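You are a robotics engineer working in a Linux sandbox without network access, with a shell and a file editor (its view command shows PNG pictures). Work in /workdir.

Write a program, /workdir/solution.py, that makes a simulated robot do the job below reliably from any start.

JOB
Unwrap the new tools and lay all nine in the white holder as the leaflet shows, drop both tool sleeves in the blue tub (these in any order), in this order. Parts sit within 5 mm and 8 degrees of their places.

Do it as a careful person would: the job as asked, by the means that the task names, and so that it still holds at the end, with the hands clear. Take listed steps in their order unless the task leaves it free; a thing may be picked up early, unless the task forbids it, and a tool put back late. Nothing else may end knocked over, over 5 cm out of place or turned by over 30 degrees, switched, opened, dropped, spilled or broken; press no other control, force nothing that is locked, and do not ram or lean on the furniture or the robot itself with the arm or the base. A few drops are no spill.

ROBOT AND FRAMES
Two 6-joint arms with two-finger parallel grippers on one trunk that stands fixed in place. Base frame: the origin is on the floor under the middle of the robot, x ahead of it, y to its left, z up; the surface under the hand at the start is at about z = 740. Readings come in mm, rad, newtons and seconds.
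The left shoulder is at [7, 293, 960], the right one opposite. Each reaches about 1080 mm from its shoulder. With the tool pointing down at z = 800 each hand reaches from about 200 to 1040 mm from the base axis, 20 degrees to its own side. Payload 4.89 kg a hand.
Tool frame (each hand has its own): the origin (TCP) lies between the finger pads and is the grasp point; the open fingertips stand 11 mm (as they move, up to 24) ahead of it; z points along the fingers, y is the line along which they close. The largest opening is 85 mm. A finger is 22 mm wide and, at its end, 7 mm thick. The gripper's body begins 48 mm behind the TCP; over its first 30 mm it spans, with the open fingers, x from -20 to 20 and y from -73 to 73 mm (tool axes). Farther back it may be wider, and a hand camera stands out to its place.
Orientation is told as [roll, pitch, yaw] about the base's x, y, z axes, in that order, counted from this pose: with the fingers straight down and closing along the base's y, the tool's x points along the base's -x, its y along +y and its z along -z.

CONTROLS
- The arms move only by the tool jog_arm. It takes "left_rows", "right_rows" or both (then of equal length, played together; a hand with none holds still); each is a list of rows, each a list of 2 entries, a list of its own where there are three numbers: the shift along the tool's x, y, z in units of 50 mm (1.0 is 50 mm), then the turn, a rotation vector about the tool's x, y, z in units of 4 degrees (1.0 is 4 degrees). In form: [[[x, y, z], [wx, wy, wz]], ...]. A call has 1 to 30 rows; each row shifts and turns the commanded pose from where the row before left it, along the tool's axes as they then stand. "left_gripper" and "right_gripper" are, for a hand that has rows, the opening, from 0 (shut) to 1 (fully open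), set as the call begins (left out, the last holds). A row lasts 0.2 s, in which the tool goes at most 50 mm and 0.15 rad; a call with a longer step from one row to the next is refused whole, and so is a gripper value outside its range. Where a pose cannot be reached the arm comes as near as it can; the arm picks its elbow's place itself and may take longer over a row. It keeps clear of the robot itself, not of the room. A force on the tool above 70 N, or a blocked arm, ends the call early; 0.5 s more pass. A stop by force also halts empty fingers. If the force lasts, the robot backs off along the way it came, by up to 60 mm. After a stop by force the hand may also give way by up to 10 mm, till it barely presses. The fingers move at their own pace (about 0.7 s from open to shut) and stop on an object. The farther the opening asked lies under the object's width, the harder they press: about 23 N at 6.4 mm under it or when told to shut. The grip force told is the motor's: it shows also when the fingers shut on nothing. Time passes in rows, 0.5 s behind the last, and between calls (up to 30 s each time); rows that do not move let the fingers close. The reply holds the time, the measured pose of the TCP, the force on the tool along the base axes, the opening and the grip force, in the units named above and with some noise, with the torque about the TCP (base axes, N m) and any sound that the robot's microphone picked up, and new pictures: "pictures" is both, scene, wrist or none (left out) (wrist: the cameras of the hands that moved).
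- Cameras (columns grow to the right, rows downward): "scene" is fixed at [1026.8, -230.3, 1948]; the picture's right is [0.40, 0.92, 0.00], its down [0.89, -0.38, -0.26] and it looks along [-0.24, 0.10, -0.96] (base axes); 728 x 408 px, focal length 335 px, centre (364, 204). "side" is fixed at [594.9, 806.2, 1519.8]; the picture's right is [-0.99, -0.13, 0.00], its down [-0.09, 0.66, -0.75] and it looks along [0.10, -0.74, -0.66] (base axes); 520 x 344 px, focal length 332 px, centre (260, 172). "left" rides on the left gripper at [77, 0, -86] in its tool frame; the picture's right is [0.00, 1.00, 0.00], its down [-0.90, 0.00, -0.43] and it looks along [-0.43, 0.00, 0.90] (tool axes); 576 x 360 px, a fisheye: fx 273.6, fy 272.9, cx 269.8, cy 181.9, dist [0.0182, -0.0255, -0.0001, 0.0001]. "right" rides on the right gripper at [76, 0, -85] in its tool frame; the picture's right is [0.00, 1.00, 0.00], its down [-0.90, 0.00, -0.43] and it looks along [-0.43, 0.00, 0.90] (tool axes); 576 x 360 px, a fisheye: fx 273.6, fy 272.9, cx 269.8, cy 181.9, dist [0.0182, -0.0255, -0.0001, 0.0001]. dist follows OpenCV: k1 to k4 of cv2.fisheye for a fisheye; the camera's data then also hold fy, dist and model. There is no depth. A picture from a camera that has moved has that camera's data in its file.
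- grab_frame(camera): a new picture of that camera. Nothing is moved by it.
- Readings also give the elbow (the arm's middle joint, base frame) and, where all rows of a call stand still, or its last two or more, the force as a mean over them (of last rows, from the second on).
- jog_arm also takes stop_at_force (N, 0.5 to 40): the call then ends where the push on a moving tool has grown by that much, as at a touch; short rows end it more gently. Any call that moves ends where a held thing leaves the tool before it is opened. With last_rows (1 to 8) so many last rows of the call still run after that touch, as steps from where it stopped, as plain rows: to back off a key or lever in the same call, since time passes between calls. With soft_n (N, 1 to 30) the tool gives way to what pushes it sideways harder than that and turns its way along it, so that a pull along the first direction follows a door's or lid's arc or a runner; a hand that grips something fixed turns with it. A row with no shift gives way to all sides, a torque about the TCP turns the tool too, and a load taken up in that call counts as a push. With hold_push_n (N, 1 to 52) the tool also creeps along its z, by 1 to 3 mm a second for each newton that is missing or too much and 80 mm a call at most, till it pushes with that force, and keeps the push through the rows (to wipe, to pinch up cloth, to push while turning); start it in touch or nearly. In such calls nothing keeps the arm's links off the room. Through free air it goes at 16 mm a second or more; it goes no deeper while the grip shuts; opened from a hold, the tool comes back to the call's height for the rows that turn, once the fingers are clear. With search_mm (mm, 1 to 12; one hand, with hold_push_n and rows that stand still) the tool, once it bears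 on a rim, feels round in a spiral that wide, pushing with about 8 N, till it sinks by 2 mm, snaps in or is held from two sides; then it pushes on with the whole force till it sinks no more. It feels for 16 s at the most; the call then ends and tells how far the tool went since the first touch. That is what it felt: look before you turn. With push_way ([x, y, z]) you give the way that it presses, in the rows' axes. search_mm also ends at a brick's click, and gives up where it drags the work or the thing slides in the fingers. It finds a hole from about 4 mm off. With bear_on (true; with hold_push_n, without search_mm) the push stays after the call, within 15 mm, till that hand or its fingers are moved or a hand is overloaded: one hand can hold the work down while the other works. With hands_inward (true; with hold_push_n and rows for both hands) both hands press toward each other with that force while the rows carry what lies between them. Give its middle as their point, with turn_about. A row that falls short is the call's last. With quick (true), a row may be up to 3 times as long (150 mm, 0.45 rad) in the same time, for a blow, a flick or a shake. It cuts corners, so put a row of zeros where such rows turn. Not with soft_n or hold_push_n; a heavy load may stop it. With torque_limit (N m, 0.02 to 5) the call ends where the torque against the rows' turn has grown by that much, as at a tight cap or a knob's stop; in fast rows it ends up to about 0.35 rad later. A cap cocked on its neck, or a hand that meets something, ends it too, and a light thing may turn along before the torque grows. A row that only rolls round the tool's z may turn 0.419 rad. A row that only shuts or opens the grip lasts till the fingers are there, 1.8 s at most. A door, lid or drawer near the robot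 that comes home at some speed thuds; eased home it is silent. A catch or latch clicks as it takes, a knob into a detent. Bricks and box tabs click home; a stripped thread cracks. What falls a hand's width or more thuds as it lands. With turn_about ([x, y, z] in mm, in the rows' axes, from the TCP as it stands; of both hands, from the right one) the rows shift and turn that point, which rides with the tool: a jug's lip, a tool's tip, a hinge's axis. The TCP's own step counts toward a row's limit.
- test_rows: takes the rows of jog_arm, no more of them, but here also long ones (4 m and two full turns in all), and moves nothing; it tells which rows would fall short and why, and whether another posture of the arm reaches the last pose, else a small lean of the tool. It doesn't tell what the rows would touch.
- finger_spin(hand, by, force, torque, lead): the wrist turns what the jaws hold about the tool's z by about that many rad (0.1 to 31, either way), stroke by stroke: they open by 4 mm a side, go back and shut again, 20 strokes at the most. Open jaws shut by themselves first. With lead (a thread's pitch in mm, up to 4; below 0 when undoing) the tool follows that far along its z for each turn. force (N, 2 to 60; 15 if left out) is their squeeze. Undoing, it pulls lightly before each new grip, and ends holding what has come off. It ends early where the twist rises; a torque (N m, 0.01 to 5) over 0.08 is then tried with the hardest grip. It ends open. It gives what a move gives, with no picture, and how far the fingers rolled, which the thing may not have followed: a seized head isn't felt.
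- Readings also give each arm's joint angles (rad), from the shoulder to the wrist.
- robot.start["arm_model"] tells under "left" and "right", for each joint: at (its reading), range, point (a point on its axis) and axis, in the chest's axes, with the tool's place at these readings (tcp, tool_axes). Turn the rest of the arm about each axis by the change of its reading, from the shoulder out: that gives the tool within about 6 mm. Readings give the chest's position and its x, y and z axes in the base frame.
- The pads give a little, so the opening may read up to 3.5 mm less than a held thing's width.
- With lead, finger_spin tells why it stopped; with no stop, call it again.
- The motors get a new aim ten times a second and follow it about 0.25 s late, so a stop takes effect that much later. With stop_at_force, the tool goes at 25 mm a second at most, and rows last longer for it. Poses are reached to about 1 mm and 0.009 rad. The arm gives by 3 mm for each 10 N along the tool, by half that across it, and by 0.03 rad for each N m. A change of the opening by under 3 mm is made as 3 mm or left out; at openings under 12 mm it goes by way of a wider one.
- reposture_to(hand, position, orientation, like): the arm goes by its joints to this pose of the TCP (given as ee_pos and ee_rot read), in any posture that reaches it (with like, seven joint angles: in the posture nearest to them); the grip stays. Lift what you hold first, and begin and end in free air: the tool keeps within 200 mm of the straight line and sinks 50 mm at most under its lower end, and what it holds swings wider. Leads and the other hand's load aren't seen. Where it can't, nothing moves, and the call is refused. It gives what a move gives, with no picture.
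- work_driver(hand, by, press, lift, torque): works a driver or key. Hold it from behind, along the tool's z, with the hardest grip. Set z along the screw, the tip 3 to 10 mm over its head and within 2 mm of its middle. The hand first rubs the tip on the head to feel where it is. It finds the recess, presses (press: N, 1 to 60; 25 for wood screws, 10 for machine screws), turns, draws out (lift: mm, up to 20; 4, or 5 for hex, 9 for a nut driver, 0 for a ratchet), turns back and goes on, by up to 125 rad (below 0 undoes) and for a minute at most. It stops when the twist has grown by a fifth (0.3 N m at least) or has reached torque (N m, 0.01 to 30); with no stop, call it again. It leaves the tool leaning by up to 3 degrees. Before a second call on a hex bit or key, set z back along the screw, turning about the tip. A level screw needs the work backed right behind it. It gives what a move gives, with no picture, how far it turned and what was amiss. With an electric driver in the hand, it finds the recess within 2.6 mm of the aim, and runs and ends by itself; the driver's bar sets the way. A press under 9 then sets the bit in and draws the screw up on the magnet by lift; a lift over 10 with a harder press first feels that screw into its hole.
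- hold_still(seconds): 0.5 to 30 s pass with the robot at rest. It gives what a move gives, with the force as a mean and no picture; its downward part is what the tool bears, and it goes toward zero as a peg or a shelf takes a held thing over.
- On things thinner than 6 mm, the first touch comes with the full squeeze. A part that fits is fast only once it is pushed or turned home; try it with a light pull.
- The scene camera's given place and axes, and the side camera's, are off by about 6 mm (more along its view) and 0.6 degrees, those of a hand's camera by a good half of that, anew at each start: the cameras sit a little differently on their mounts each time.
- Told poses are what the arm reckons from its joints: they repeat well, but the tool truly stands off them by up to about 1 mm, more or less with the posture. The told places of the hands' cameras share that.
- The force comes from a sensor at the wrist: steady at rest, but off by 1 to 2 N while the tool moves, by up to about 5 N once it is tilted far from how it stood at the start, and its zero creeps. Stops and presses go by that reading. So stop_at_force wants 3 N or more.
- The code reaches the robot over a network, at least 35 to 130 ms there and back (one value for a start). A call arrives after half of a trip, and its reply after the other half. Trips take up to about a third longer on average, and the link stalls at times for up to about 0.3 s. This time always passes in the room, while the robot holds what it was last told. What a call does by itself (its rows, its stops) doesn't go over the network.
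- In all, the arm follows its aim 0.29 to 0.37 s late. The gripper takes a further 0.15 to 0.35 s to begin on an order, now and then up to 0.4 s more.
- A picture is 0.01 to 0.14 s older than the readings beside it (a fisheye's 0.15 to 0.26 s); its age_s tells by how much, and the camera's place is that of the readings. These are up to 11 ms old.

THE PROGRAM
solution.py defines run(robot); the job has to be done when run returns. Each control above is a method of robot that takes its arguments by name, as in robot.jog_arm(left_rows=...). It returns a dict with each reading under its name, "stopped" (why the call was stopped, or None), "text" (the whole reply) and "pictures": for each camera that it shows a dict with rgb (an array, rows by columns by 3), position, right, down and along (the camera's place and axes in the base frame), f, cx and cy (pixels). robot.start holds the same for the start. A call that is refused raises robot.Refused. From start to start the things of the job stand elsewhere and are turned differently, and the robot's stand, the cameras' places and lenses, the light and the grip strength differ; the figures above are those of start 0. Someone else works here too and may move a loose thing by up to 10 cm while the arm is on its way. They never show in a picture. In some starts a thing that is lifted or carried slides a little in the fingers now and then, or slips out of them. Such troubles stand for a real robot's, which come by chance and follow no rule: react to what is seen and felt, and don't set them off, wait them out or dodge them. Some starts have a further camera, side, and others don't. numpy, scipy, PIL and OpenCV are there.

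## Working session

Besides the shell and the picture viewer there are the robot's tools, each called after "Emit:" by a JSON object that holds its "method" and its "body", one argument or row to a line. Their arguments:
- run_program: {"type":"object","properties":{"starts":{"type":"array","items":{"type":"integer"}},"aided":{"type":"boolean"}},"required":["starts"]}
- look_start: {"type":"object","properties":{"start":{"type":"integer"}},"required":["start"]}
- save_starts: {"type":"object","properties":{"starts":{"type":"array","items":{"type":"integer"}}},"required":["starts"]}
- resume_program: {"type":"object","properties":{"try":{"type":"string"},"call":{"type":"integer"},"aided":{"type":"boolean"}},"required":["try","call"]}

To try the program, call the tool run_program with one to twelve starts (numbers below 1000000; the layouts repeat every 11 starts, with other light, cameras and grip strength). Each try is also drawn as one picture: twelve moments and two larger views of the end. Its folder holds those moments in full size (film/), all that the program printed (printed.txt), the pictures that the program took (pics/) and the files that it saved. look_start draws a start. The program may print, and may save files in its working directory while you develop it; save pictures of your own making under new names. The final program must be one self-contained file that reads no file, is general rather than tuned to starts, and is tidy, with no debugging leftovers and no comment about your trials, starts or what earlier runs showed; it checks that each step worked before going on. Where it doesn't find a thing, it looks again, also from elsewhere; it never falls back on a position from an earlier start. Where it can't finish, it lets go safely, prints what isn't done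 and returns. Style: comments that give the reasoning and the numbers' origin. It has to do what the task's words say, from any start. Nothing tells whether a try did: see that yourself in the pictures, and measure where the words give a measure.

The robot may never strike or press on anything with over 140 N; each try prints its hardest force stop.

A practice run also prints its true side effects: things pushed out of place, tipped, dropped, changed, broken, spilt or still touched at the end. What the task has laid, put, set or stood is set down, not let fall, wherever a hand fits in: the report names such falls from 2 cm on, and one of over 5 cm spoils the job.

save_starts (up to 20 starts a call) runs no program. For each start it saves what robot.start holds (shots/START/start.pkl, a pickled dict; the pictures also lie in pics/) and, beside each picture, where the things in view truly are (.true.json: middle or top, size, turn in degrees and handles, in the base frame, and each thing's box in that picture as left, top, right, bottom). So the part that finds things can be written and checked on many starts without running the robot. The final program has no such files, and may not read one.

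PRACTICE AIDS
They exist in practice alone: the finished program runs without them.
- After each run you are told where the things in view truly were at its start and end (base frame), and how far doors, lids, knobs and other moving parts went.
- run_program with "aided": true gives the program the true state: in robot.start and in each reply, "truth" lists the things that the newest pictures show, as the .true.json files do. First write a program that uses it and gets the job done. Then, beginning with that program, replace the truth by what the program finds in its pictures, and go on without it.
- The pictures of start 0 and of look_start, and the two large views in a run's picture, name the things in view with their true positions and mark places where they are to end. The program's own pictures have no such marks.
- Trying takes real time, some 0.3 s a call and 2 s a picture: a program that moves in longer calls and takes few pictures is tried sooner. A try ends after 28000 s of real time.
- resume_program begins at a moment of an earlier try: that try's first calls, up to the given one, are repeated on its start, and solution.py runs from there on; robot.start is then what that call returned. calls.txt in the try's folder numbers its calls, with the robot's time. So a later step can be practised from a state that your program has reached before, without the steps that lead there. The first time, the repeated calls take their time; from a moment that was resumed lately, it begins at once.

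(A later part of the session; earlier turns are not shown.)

```bash
cd /workdir && wc -l src/* && cat mk.sh
```

```text
  115 src/10_core.py
  115 src/20_view.py
  125 src/30_holder.py
  243 src/40_parts.py
   78 src/45_sleeves.py
  144 src/50_arm.py
  172 src/60_plan.py
  518 src/70_job.py
   91 src/debug.py
 1601 total
#!/bin/bash
cd /workdir; cat src/[0-9]*.py > solution.py
[ "$1" = final ] || cat src/debug.py >> solution.py
[ -n "$2" ] && cat "$2" >> solution.py
python3 -m py_compile solution.py && python3 -m pyflakes solution.py 2>/dev/null; rm -rf __pycache__; wc -l solution.py
```

```bash
cd /workdir && cat src/10_core.py src/20_view.py src/30_holder.py
```

```text
"""Unwrap two tools, lay nine tools in the white holder, then drop both sleeves in the blue tub.

Everything is found with the two wrist cameras. The holder is screwed down, so it doubles as a
calibration target for them. Each part is found by its colour and outline, looked at again just
before the grip, measured in the hand, set down by touch and measured once more in its place.

Lengths are in mm and angles in degrees. A pose is [x, y, z, roll, pitch, yaw] in the base frame.
"""
import math
from contextlib import suppress
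from dataclasses import dataclass, replace
from functools import cache
from itertools import islice, product

import cv2
import numpy as np
from numpy.lib.stride_tricks import sliding_window_view
from scipy.ndimage import map_coordinates, maximum_filter1d
from scipy.optimize import least_squares
from scipy.spatial.transform import Rotation

# ----------------------------------------------------------------------------------------------
# Geometry
# ----------------------------------------------------------------------------------------------

DOWN = np.diag([-1.0, 1.0, -1.0])  # the tool's axes at roll = pitch = yaw = 0
UP = np.array([0.0, 0.0, 1.0])


def pose(position, yaw=0.0, pitch=0.0, roll=0.0):
    return np.array([*position, roll, pitch, yaw], float)


def axes(p):
    return Rotation.from_euler('xyz', p[3:], degrees=True).as_matrix()


def apply(p, points):
    """Points given in the frame of pose p, in the base frame."""
    return np.asarray(points, float) @ axes(p).T + p[:3]


def local(p, points):
    return (np.asarray(points, float) - p[:3]) @ axes(p)


def from_axes(position, matrix, yaw_near):
    """The pose with these axes, its yaw counted on from yaw_near without a jump of 360."""
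    roll, pitch, yaw = Rotation.from_matrix(matrix).as_euler('xyz', degrees=True)
    return pose(position, yaw_near + wrap(yaw - yaw_near), pitch, roll)


def compose(p, q):
    """Pose q, given in the frame of pose p, in the base frame."""
    return from_axes(apply(p, q[:3]), axes(p) @ axes(q), p[5] + q[5])


def inverse(p):
    return from_axes(local(p, np.zeros(3)), axes(p).T, -p[5])


def level(p):
    return pose(p[:3], p[5])


def raised(p, height):
    return p + [0, 0, height, 0, 0, 0]


def wrap(angle, period=360.0):
    return (angle + period / 2) % period - period / 2


def heading(yaw):
    return np.array([math.cos(math.radians(yaw)), math.sin(math.radians(yaw)), 0.0])


def bearing(vector):
    return math.degrees(math.atan2(vector[1], vector[0]))


def apart(a, b):
    """Distance as seen from above."""
    return math.hypot(a[0] - b[0], a[1] - b[1])


def ramp(value, zero, one):
    return np.clip((value - zero) / (one - zero), 0, 1)


def blur(image, sigma):
    return cv2.GaussianBlur(image, (0, 0), sigma)


def block(xs, ys, zs):
    return np.array([(x, y, z) for x in xs for y in ys for z in zs], float)


def fingertip(opening):
    """How far the fingertips stand ahead of the TCP. They swing on 57 mm links, which gives the
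    stated 11 mm when open and just under 25 mm when shut."""
    return math.sqrt(57.15 ** 2 - (opening / 2 - 4.9) ** 2) - 32.04


def gripper_blocks(opening):
    """The gripper as convex blocks in the tool frame: pad, finger and links of each side, palm."""
    tip, half = fingertip(opening), opening / 2
    blocks = [block((-20, 20), (-40, 40), (-100, -60))]
    for s in (-1, 1):
        root = block((-11, 11), (s * half, s * (half + 15)), [tip - 38])
        knuckle = block((-12, 12), (s * half, s * (half + 31)), (tip - 46, tip - 60))
        blocks += [np.vstack([block((-11, 11), (s * half, s * (half + 7)), [tip]), root]),
                   np.vstack([root, knuckle]),
                   np.vstack([knuckle, block((-20, 20), (s * 5, s * 60), [-85])])]
    return blocks


# ----------------------------------------------------------------------------------------------
# Pictures
# ----------------------------------------------------------------------------------------------

# Hue and saturation of the coloured things once the holder's plate is taken as white, and how far
# the hue may stray: about half of the way to the next colour in the room.
COLOURS = {'red': (32, 0.8, 11), 'orange': (52, 1.1, 12), 'cream': (71, 0.17, 9),
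           'yellow': (78, 0.5, 14), 'bristle': (70, 0.3, 30), 'green': (165, 0.58, 22),
           'teal': (-150, 0.36, 20), 'blue': (-109, 0.8, 20), 'tub': (-109, 0.42, 18)}


class View:
    """One wrist picture with its camera, corrected by `fix` (3 shifts, 3 turns, camera axes)."""

    def __init__(self, picture, tool, opening, fix, white):
        self.picture, self.tool = picture, tool
        self.rgb = blur(picture['rgb'].astype(np.float32), 0.6) / white.astype(np.float32)
        self.grey = self.rgb.mean(2)
        self.maps = {}
        self.correct(fix)
        # Usable are the pixels inside the lens's circle that the gripper doesn't cover.
        free = np.zeros(self.grey.shape, np.uint8)
        centre = (round(picture['cx']), round(picture['cy']))
        cv2.circle(free, centre, round(1.03 * picture['f']), 1, -1)
        for corners in gripper_blocks(opening):
            pixels = self.project(apply(tool, corners @ DOWN))
            cv2.fillConvexPoly(free, cv2.convexHull(pixels.round().astype(np.int32)), 0)
        self.free = cv2.erode(free, np.ones((5, 5), np.uint8), borderValue=0).astype(np.float32)

    def correct(self, fix):
        told = np.stack([self.picture[k] for k in ('right', 'down', 'along')], 1)
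        told = Rotation.from_matrix(told).as_matrix()  # the told axes are rounded
        self.origin = self.picture['position'] + told @ fix[:3]
        self.axes = told @ Rotation.from_rotvec(fix[3:], degrees=True).as_matrix()

    def project(self, points):
        """Pixels (column, row) of base-frame points, by OpenCV's fisheye model."""
        c = self.picture
        x, y, z = np.moveaxis((points - self.origin) @ self.axes, -1, 0)
        radius = np.hypot(x, y) + 1e-9
        angle = np.arctan2(radius, z)
        # Beyond 1.3 rad, well outside the picture, the polynomial would fold back.
        bend = np.polyval([*c['dist'][::-1], 1], np.minimum(angle, 1.3) ** 2)
        scale = angle * bend / radius
        return np.stack([c['cx'] + c['f'] * x * scale, c['cy'] + c['fy'] * y * scale], -1)

    def sample(self, image, pixels):
        return map_coordinates(image, [pixels[..., 1], pixels[..., 0]], order=1, mode='nearest')

    def strength(self, name):
        """How much each pixel looks like a colour or material, from 0 to 1."""
        if name not in self.maps:
            if name in COLOURS:
                self.maps[name] = self.colour(*COLOURS[name])
            else:
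                self.maps[name] = getattr(self, name)()
        return self.maps[name]

    def colour(self, hue, saturation, tolerance):
        red, green, blue = np.moveaxis(self.rgb / (self.grey + 8)[..., None], -1, 0)
        a, b = 0.866 * (red - green), (red + green) / 2 - blue
        c, s, _ = heading(hue)
        along, across = a * c + b * s, abs(b * c - a * s)
        allowed = 0.03 + np.maximum(along, 0) * math.tan(math.radians(tolerance))
        match = ramp(along / saturation, 0.2, 0.8) * ramp(across / allowed, 1.3, 0.7)
        return match.astype(np.float32)

    def slopes(self):
        level = np.log(self.grey + 15)
        return cv2.Sobel(level, cv2.CV_32F, 1, 0) / 8, cv2.Sobel(level, cv2.CV_32F, 0, 1) / 8

    def steel(self):
        """Polished steel has no colour of its own, but is bordered and crossed by hard edges."""
        return ramp(np.hypot(*self.slopes()), 0.03, 0.09)

    def scrub(self):
        """A vegetable brush from close by, even in the hand's shadow: a teal base, or bristle
        tips that are speckled in every direction (a wall or an edge changes in only one)."""
        x, y = self.slopes()
        xx, xy, yy = blur(x * x, 2), blur(x * y, 2), blur(y * y, 2)
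        weakest = np.sqrt(np.maximum((xx + yy) / 2 - np.hypot((xx - yy) / 2, xy), 0))
        return np.maximum(ramp(weakest, 0.008, 0.024), self.strength('teal'))

    def tips(self):
        """A vegetable brush's beige top is redder than its base, its pocket and the table. This
        is a level without a zero, of use only as a difference; dark specks are closed first."""
        red = cv2.morphologyEx(self.rgb[..., 0], cv2.MORPH_CLOSE, np.ones((3, 3)))
        return 2 * np.log(red + 15)

    def film(self):
        """A sleeve is colourless and, even in shade, over 1.5 times as bright as the table,
        which makes up the darker part of a picture's colourless pixels."""
        red, _, blue = np.moveaxis(self.rgb, -1, 0)
        level, colourless = np.minimum(red, blue), abs(red - blue) < 0.18 * self.grey
        table = np.percentile(level[(self.free > 0) & colourless], 40)
        return ramp(level / table, 1.25, 1.5) * ramp((red - blue) / (self.grey + 1), 0.25, 0.12)

    def overhead(self, image, points):
        """A picture's values at a grid of base-frame points, and where they are really seen."""
        pixels = self.project(points).astype(np.float32)
        seen = cv2.remap(self.free, pixels, None, cv2.INTER_LINEAR) > 0.99
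        return cv2.remap(image, pixels, None, cv2.INTER_LINEAR), seen

    def profiles(self, image, pixels, normals, offsets):
        """The image along short lines through pixels, and whether each line is wholly seen."""
        lines = pixels[:, None] + normals[:, None] * offsets[..., None]
        return self.sample(image, lines), self.sample(self.free, lines).min(1) > 0.99


def grid(frame, xs, ys, step):
    """Base-frame points of a level grid over the ranges xs, ys of a frame; rows run along x."""
    x, y = np.meshgrid(np.arange(*xs, step), np.arange(*ys, step), indexing='ij')
    return apply(frame, np.stack([x, y, 0 * x], -1))


# ----------------------------------------------------------------------------------------------
# The holder. Its frame lies in the middle of the plate's top face, x ahead and y to the left.
# Its sizes were measured in close pictures.
# ----------------------------------------------------------------------------------------------

PLATE = (136.0, 279.0)  # half length, half width
PLATE_THICKNESS = 10.0
RINGS = [(65.2, 224.2, 45.0), (65.2, 128.2, 45.0), (65.2, 32.3, 45.0), (69.2, -53.6, 24.5)]
POCKET_WALL_Y, POCKET_DIVIDER_X = -217.3, 44.5
WALL_HEIGHT = 7.0  # of rings and pockets


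def holder_marks():
    """Points on the holder's dark walls (ridges) and on the plate's edge, with their normals."""
    marks = []
    middle = WALL_HEIGHT / 2  # a wall's outline is centred on this height from any side
    for x, y, radius in RINGS:
        for angle in range(0, 360, 10 if radius > 30 else 20):
            c, s, _ = heading(angle)
            if abs(s) < 0.88:  # where two rings meet they can't be told apart
                marks.append((x + radius * c, y + radius * s, middle, c, s, 0, True))
    for x in (-115, -100, -85, -70, -25, -10, 10, 25, 100, 110, 120):
        marks.append((x, POCKET_WALL_Y, middle, 0, 1, 0, True))
    for s in (-1, 1):
        marks += [(s * POCKET_DIVIDER_X, y, middle, 1, 0, 0, True) for y in (-234, -244, -254)]
        marks += [(s * PLATE[0], y, 0, s, 0, 0, False) for y in range(-180, 251, 20)]
    marks += [(x, PLATE[1], 0, 0, 1, 0, False) for x in range(-110, 111, 20)]
    marks = np.array(marks, float)
    return marks[:, :3], marks[:, 3:6], marks[:, 6] > 0


def search_holder(views, height):
    """The holder's rough pose and a score up to 1, by matching a drawing of it from above."""
    step = 4.0
    points = grid(pose((0, 0, height)), (250, 1250), (-750, 850), step)

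    def contrast(image):  # keeps walls and edges, drops the lighting
        return np.tanh((blur(image, 1.0) - blur(image, 4.0)) / 0.12)

    total, count = 0, 0
    for view in views:
        grey, seen = view.overhead(view.grey, points)
        seen = cv2.erode(seen.astype(np.float32), np.ones((7, 7)))
        total, count = total + contrast(np.log(grey + 5)) * seen, count + seen
    scene = (total / np.maximum(count, 1)).astype(np.float32)

    sheet = grid(pose((0, 0, 0)), (-200, 201), (-340, 341), step)
    best = (None, 0.0)
    for yaw in np.arange(-15, 15.1, 1.5):
        x, y, _ = np.moveaxis(local(pose((0, 0, 0), yaw), sheet), -1, 0)
        wall = np.min([abs(np.hypot(x - cx, y - cy) - r) for cx, cy, r in RINGS]
                      + [abs(y - POCKET_WALL_Y)], 0)
        drawing = ((abs(x) < PLATE[0]) & (abs(y) < PLATE[1])) * ramp(wall, 0, 5)
        match = cv2.matchTemplate(scene, contrast(drawing.astype(np.float32)), cv2.TM_CCORR_NORMED)
        _, score, _, (column, row) = cv2.minMaxLoc(match)
        if score > best[1]:
            centre = points[row + sheet.shape[0] // 2, column + sheet.shape[1] // 2]
            best = (pose(centre, yaw), score)
    return best


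def measure_marks(view, holder, slack):
    """Finds the holder's marks within `slack` mm of where they should be in a view. Returns their
    indices, the pixels found and the picture directions along which they were measured."""
    points, normals, ridge = holder_marks()
    points, normals = apply(holder, points), normals @ axes(holder).T
    pixels = view.project(points)
    tangent = view.project(points + np.cross(normals, UP)) - pixels
    across = tangent[:, ::-1] * [1, -1] / (np.linalg.norm(tangent, axis=1)[:, None] + 1e-9)
    scale = ((view.project(points + normals) - pixels) * across).sum(1)
    across *= np.sign(scale)[:, None]
    wall = 4 * view.picture['f'] / np.linalg.norm(points - view.origin, axis=1)
    reach = slack * abs(scale) + wall + 2
    along = np.linspace(-1, 1, 61)
    grey, seen = view.profiles(view.grey + 1, pixels, across, reach[:, None] * along)
    first, last = grey[:, :5].mean(1)[:, None], grey[:, -5:].mean(1)[:, None]

    # A wall is a dark band between two stretches of equally bright plate.
    shade = grey / (first + (last - first) * (along + 1) / 2)
    dark = ramp(shade, 0.82, 0.62)
    wall_at = (dark * along).sum(1) / (dark.sum(1) + 1e-9)
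    is_wall = (shade.min(1) < 0.7) & (abs(np.log(first / last)[:, 0]) < 0.35)
    # An edge is a step down to the table; only edges whose side face is hidden are sharp.
    bright = ramp((grey - last) / np.maximum(first - last, 1), 0.3, 0.7)
    edge_at = bright.mean(1) * 2 - 1
    is_edge = (last < 0.7 * first)[:, 0] & (((points - view.origin) * normals).sum(1) > 5)

    found = np.flatnonzero(seen & np.where(ridge, is_wall, is_edge))
    pixels = pixels + across * (np.where(ridge, wall_at, edge_at) * reach)[:, None]
    return found, pixels[found], across[found]


def fit_holder(views, holder, fix, slacks):
    """Fits the holder's place and the camera's correction together; views with the hand turned
    tell the two apart. Returns both and the number of marks that agree within a pixel."""
    points = holder_marks()[0]
    spread = np.array([4, 4, 6, 0.5, 0.5, 0.5])  # how far a wrist camera sits off, as stated
    state = np.r_[holder[[0, 1, 5]], fix]

    def unpack(state):
        for view in views:
            view.correct(state[3:])
        return pose((state[0], state[1], holder[2]), state[2])

    for slack in slacks:
        found = [measure_marks(view, unpack(state), slack) for view in views]

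        def misses(state):
            marks = apply(unpack(state), points)
            return np.concatenate([((view.project(marks[i]) - pixels) * across).sum(1)
                                   for view, (i, pixels, across) in zip(views, found)]
                                  + [0.5 * state[3:] / spread])

        state = least_squares(misses, state, loss='soft_l1', f_scale=0.5, max_nfev=12).x
    return unpack(state), state[3:], int((abs(misses(state)[:-6]) < 1).sum())


def plate_colour(views, holder):
    """The camera's colour cast, from the bare strip down the middle of the white plate."""
    strip = grid(holder, (-40, 11), (-80, 260), 10.0)
    colours = [rgb[seen] for rgb, seen in (view.overhead(view.rgb, strip) for view in views)]
    colours = np.vstack(colours) + 1
    return np.median(colours / colours.mean(1, keepdims=True), 0)
```

```bash
cd /workdir && cat src/60_plan.py
```

```text
# ----------------------------------------------------------------------------------------------
# Planning grips and ways
# ----------------------------------------------------------------------------------------------

class Relief:
    """The heights of obstacles, given as convex pieces, on a grid over both tables."""
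    CORNER, CELLS = (200, -1300), (600, 1100)

    def __init__(self, pieces):
        self.heights, self.grown = np.zeros(self.CELLS, np.float32), {}
        for corners in sorted(pieces, key=lambda corners: corners[:, 2].max()):
            hull = cv2.convexHull(np.stack(self.cells(corners)[::-1], 1))
            cv2.fillConvexPoly(self.heights, hull, float(corners[:, 2].max()))

    def cells(self, points):
        cells = np.clip((points[..., :2] - self.CORNER) / STEP + 0.5, 1, self.CELLS) - 1
        return tuple(np.moveaxis(cells.astype(np.int32), -1, 0))

    def under(self, points, margin):
        """The greatest height within `margin` of each point; 0 where nothing stands."""
        if margin not in self.grown:
            disc = cv2.getStructuringElement(cv2.MORPH_ELLIPSE, (2 * round(margin / STEP) + 1,) * 2)
            self.grown[margin] = cv2.dilate(self.heights, disc)
        return self.grown[margin][self.cells(points)]

    def headroom(self, points, margin):
        """How far a cloud of points (or each of several) must rise to clear all by a margin."""
        return np.maximum(self.under(points, margin) + margin - points[..., 2], 0).max(-1)


def pieces_of(name, at):
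    """A tool by its shape; the tub and a sleeve as a plain box."""
    kind = KINDS[name]
    if name not in PLACES:
        return [apply(at, block(*np.outer(kind.size, (-0.5, 0.5))))]
    return [apply(at, corners) for _, corners in kind.shaded or kind.shape]


def fixtures(holder):
    """What stands fixed at the holder: boxes by their ranges of x and y and a height, and rings."""
    boxes = [((-136, 136), (-279, 279), 0),  # the plate
             ((250, 450), (25, 485), 25), ((282, 482), (25, 485), 260)]  # leaflet, leaning back
    boxes += [((-134, 134), (y - 2, y + 2), WALL_HEIGHT) for y in (POCKET_WALL_Y, -273.5)]
    boxes += [((side * x - 3, side * x + 3), (-273.5, POCKET_WALL_Y), WALL_HEIGHT)
              for x in (POCKET_DIVIDER_X, 132) for side in (-1, 1)]
    # Cradles and end stops, by their range of x, half width and height.
    for names, fittings in ((POT_BRUSHES, [((-65, -52), 17, 22)]), (['ladle'], [((-67, -61), 17, 42)]),
                            (BASTING_BRUSHES, [((-36, -23), 15, 15), ((54, 67), 27, 15),
                                               ((-55, -50), 11, 17), ((104, 109), 11, 17)])):
        boxes += [(xs, np.add(PLACES[name][1], (-half, half)), height)
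                  for name in names for xs, half, height in fittings]
    rings = [oval(x, WALL_HEIGHT, radius, radius) + (0, y, 0) for x, y, radius in RINGS]
    pieces = [block(xs, ys, [height]) for xs, ys, height in boxes]
    pieces += [ring[[i - 1, i]] for ring in rings for i in range(len(ring))]
    return [apply(holder, corners) for corners in pieces]


def on_free_top(holder, points, margin=0.0):
    """Which points lie over the work table, or over the side table short of the bin on it, and
    not over the leaflet. The edges were measured from the holder, which is screwed to the table."""
    x, y, _ = np.moveaxis(local(holder, points), -1, 0)
    table = (x < 600 - margin) & (abs(y) < 610 - margin)
    side_table = (x < 70 - margin) & (-1150 < y) & (y < -615 - margin)
    leaflet = (x > 250 - margin) & (abs(y - 255) < 230 + margin)
    return (x > margin - 180) & (table | side_table) & ~leaflet


def over_plate(holder, points, margin=0.0):
    return (abs(local(holder, points)[..., :2]) < np.add(PLATE, margin)).all(-1)


def cloud(pieces):
    """Points all over convex pieces: their corners, and points on the lines between them."""
    share = np.linspace(0, 0.5, 4)[:, None, None, None]
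    points = np.vstack([(c * share + c[:, None] * (1 - share)).reshape(-1, 3) for c in pieces])
    return points[np.unique((points / 4).round(), axis=0, return_index=True)[1]]


@cache
def hand_cloud(*openings):
    """The gripper at one or more openings, with camera and wrist, in the frame of a tool pose."""
    camera, wrist = block((55, 102), (-24, 24), (-115, -68)), block(*[(-45, 45)] * 2, (-260, -100))
    return cloud(sum(map(gripper_blocks, openings), [camera, wrist])) @ DOWN


@cache
def part_cloud(name):
    pieces = pieces_of(name, pose((0, 0, 0)))
    return cloud([corners[::1 + len(corners) // 25] for corners in pieces])


@dataclass
class Grip:
    tool: np.ndarray  # the tool's pose as the fingers close
    width: float
    opening: float
    shortfall: float  # how much higher than meant the table keeps the hand

    def hindrance(self, arm, relief, margin):
        """By how many mm the hand fails to fit in there; endless if the arm can't rise from it."""
        if not (arm.reaches(self.tool) and arm.reaches(raised(self.tool, 50))):
            return math.inf
        return relief.headroom(apply(self.tool, hand_cloud(self.opening, self.width)), margin)


def grip_at(arm, kind, at, turn=0, pitch=0, roll=0, along=0, rise=0):
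    """A grip with the hand turned from the part's direction, leant, and shifted along it and up.
    At a turn of 90 degrees it spans the part's length. The fingertips stay 1.2 mm off the table."""
    width, opening = (kind.width, kind.opening) if turn % 180 == 0 else (kind.size[0] - 1.5, 85)
    tips = apply(at, (kind.grip[0] + along, 0, 0)) + (kind.grip[1] + rise) * UP
    tool = arm.wound(pose(tips, at[5] + turn, pitch, roll))
    tool = compose(tool, pose(fingertip(width) * UP))
    shortfall = max(0, arm.table + 1.2 - apply(tool, hand_cloud(opening, width))[:, 2].min())
    return Grip(raised(tool, shortfall), width, opening, shortfall)


def upright_grip(arm, kind, at, relief, margin=4):
    """The grip for laying a part in the holder: straight down, the camera over the handle."""
    grips = [grip_at(arm, kind, at, turn) for turn in range(0, 360, kind.period)]
    grips = [grip for grip in grips if not grip.hindrance(arm, relief, margin)]
    return min(grips, key=lambda grip: abs(grip.tool[5]), default=None)


def other_grips(arm, kind, at, relief):
    """Grips for a part that is out of reach, cramped or awkwardly turned, the best first. Pitch
    leaves the pads flat on the part and so counts for less than roll. A grip that may not quite
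    fit in counts for much more, but is worth a try, since the hand goes in by touch."""
    short = kind.size[0] < 80
    turns, shifts = ((0, 180, 90, 270), [0]) if short else ((0, 180), (0, -12, -24, -36, -48))
    rated = []
    for choice in product(turns, range(-64, 65, 8), range(-15, 16, 5), shifts, (0, 4)):
        turn, pitch, roll, along, rise = choice
        grip = grip_at(arm, kind, at, *choice)
        cost = (abs(pitch) + 3 * abs(roll) + turn % 180 / 3 + abs(wrap(at[5] + turn)) / 20
                - along / 2 + 3 * rise + 6 * grip.shortfall + 10 * grip.hindrance(arm, relief, 3))
        if cost < math.inf:
            rated.append((cost, grip))
    return [grip for _, grip in sorted(rated, key=lambda pair: pair[0])]


def free_spots(arm, name, at, relief):
    """Places on the table near a part, from which it could be taken upright, the nearest first."""
    kind, steps = KINDS[name], range(-360, 361, 40)
    choices = product(steps, steps, (0, -45, 45))
    for x, y, turn in sorted(choices, key=lambda c: math.hypot(*c)):
        spot = pose((at[0] + x, at[1] + y, arm.table + kind.rest[0]), at[5] + turn, kind.rest[1])
        points = apply(spot, part_cloud(name))
        if on_free_top(arm.holder, points, 25).all() and not relief.under(points, 20).any():
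            grip = upright_grip(arm, kind, spot, relief, 14)
            if grip and arm.stretch(grip.tool)[0] < arm.SPAN - 30:
                yield spot


def carry_way(arm, name, held, end, relief):
    """Tool poses that carry a part to over the pose `end`. A part may slip out at any time, so it
    is kept low: 25 mm over the table, and higher only over higher things. Of a straight way and
    two round a corner, the lowest within reach is taken."""
    points = np.vstack([apply(held, part_cloud(name)), hand_cloud(round(arm.width))])
    start, ways = arm.pose, []
    for share in ((0.5, 0.5), (0, 1), (1, 0)):
        corner = start + (end - start) * np.r_[share, [0.5] * 4]
        way = np.vstack([np.linspace(a, b, 2 + int(max(apart(a, b) / 18, abs(a - b)[3:].max() / 6)))
                         [:-1] for a, b in ((start, corner), (corner, end))] + [end])
        clouds = np.array([apply(tool, points) for tool in way])
        heights = way[:, 2] + np.maximum(relief.headroom(clouds, 10),
                                         arm.table + 25 - clouds[..., 2].min(1))
        way[:, 2] = maximum_filter1d(heights, 5)  # up early and down late: the arm cuts corners
        ways.append(way)
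    return min(ways, key=lambda way: (not all(map(arm.reaches, way)),
                                      way[:, 2].max() + 0.5 * len(way)))
```

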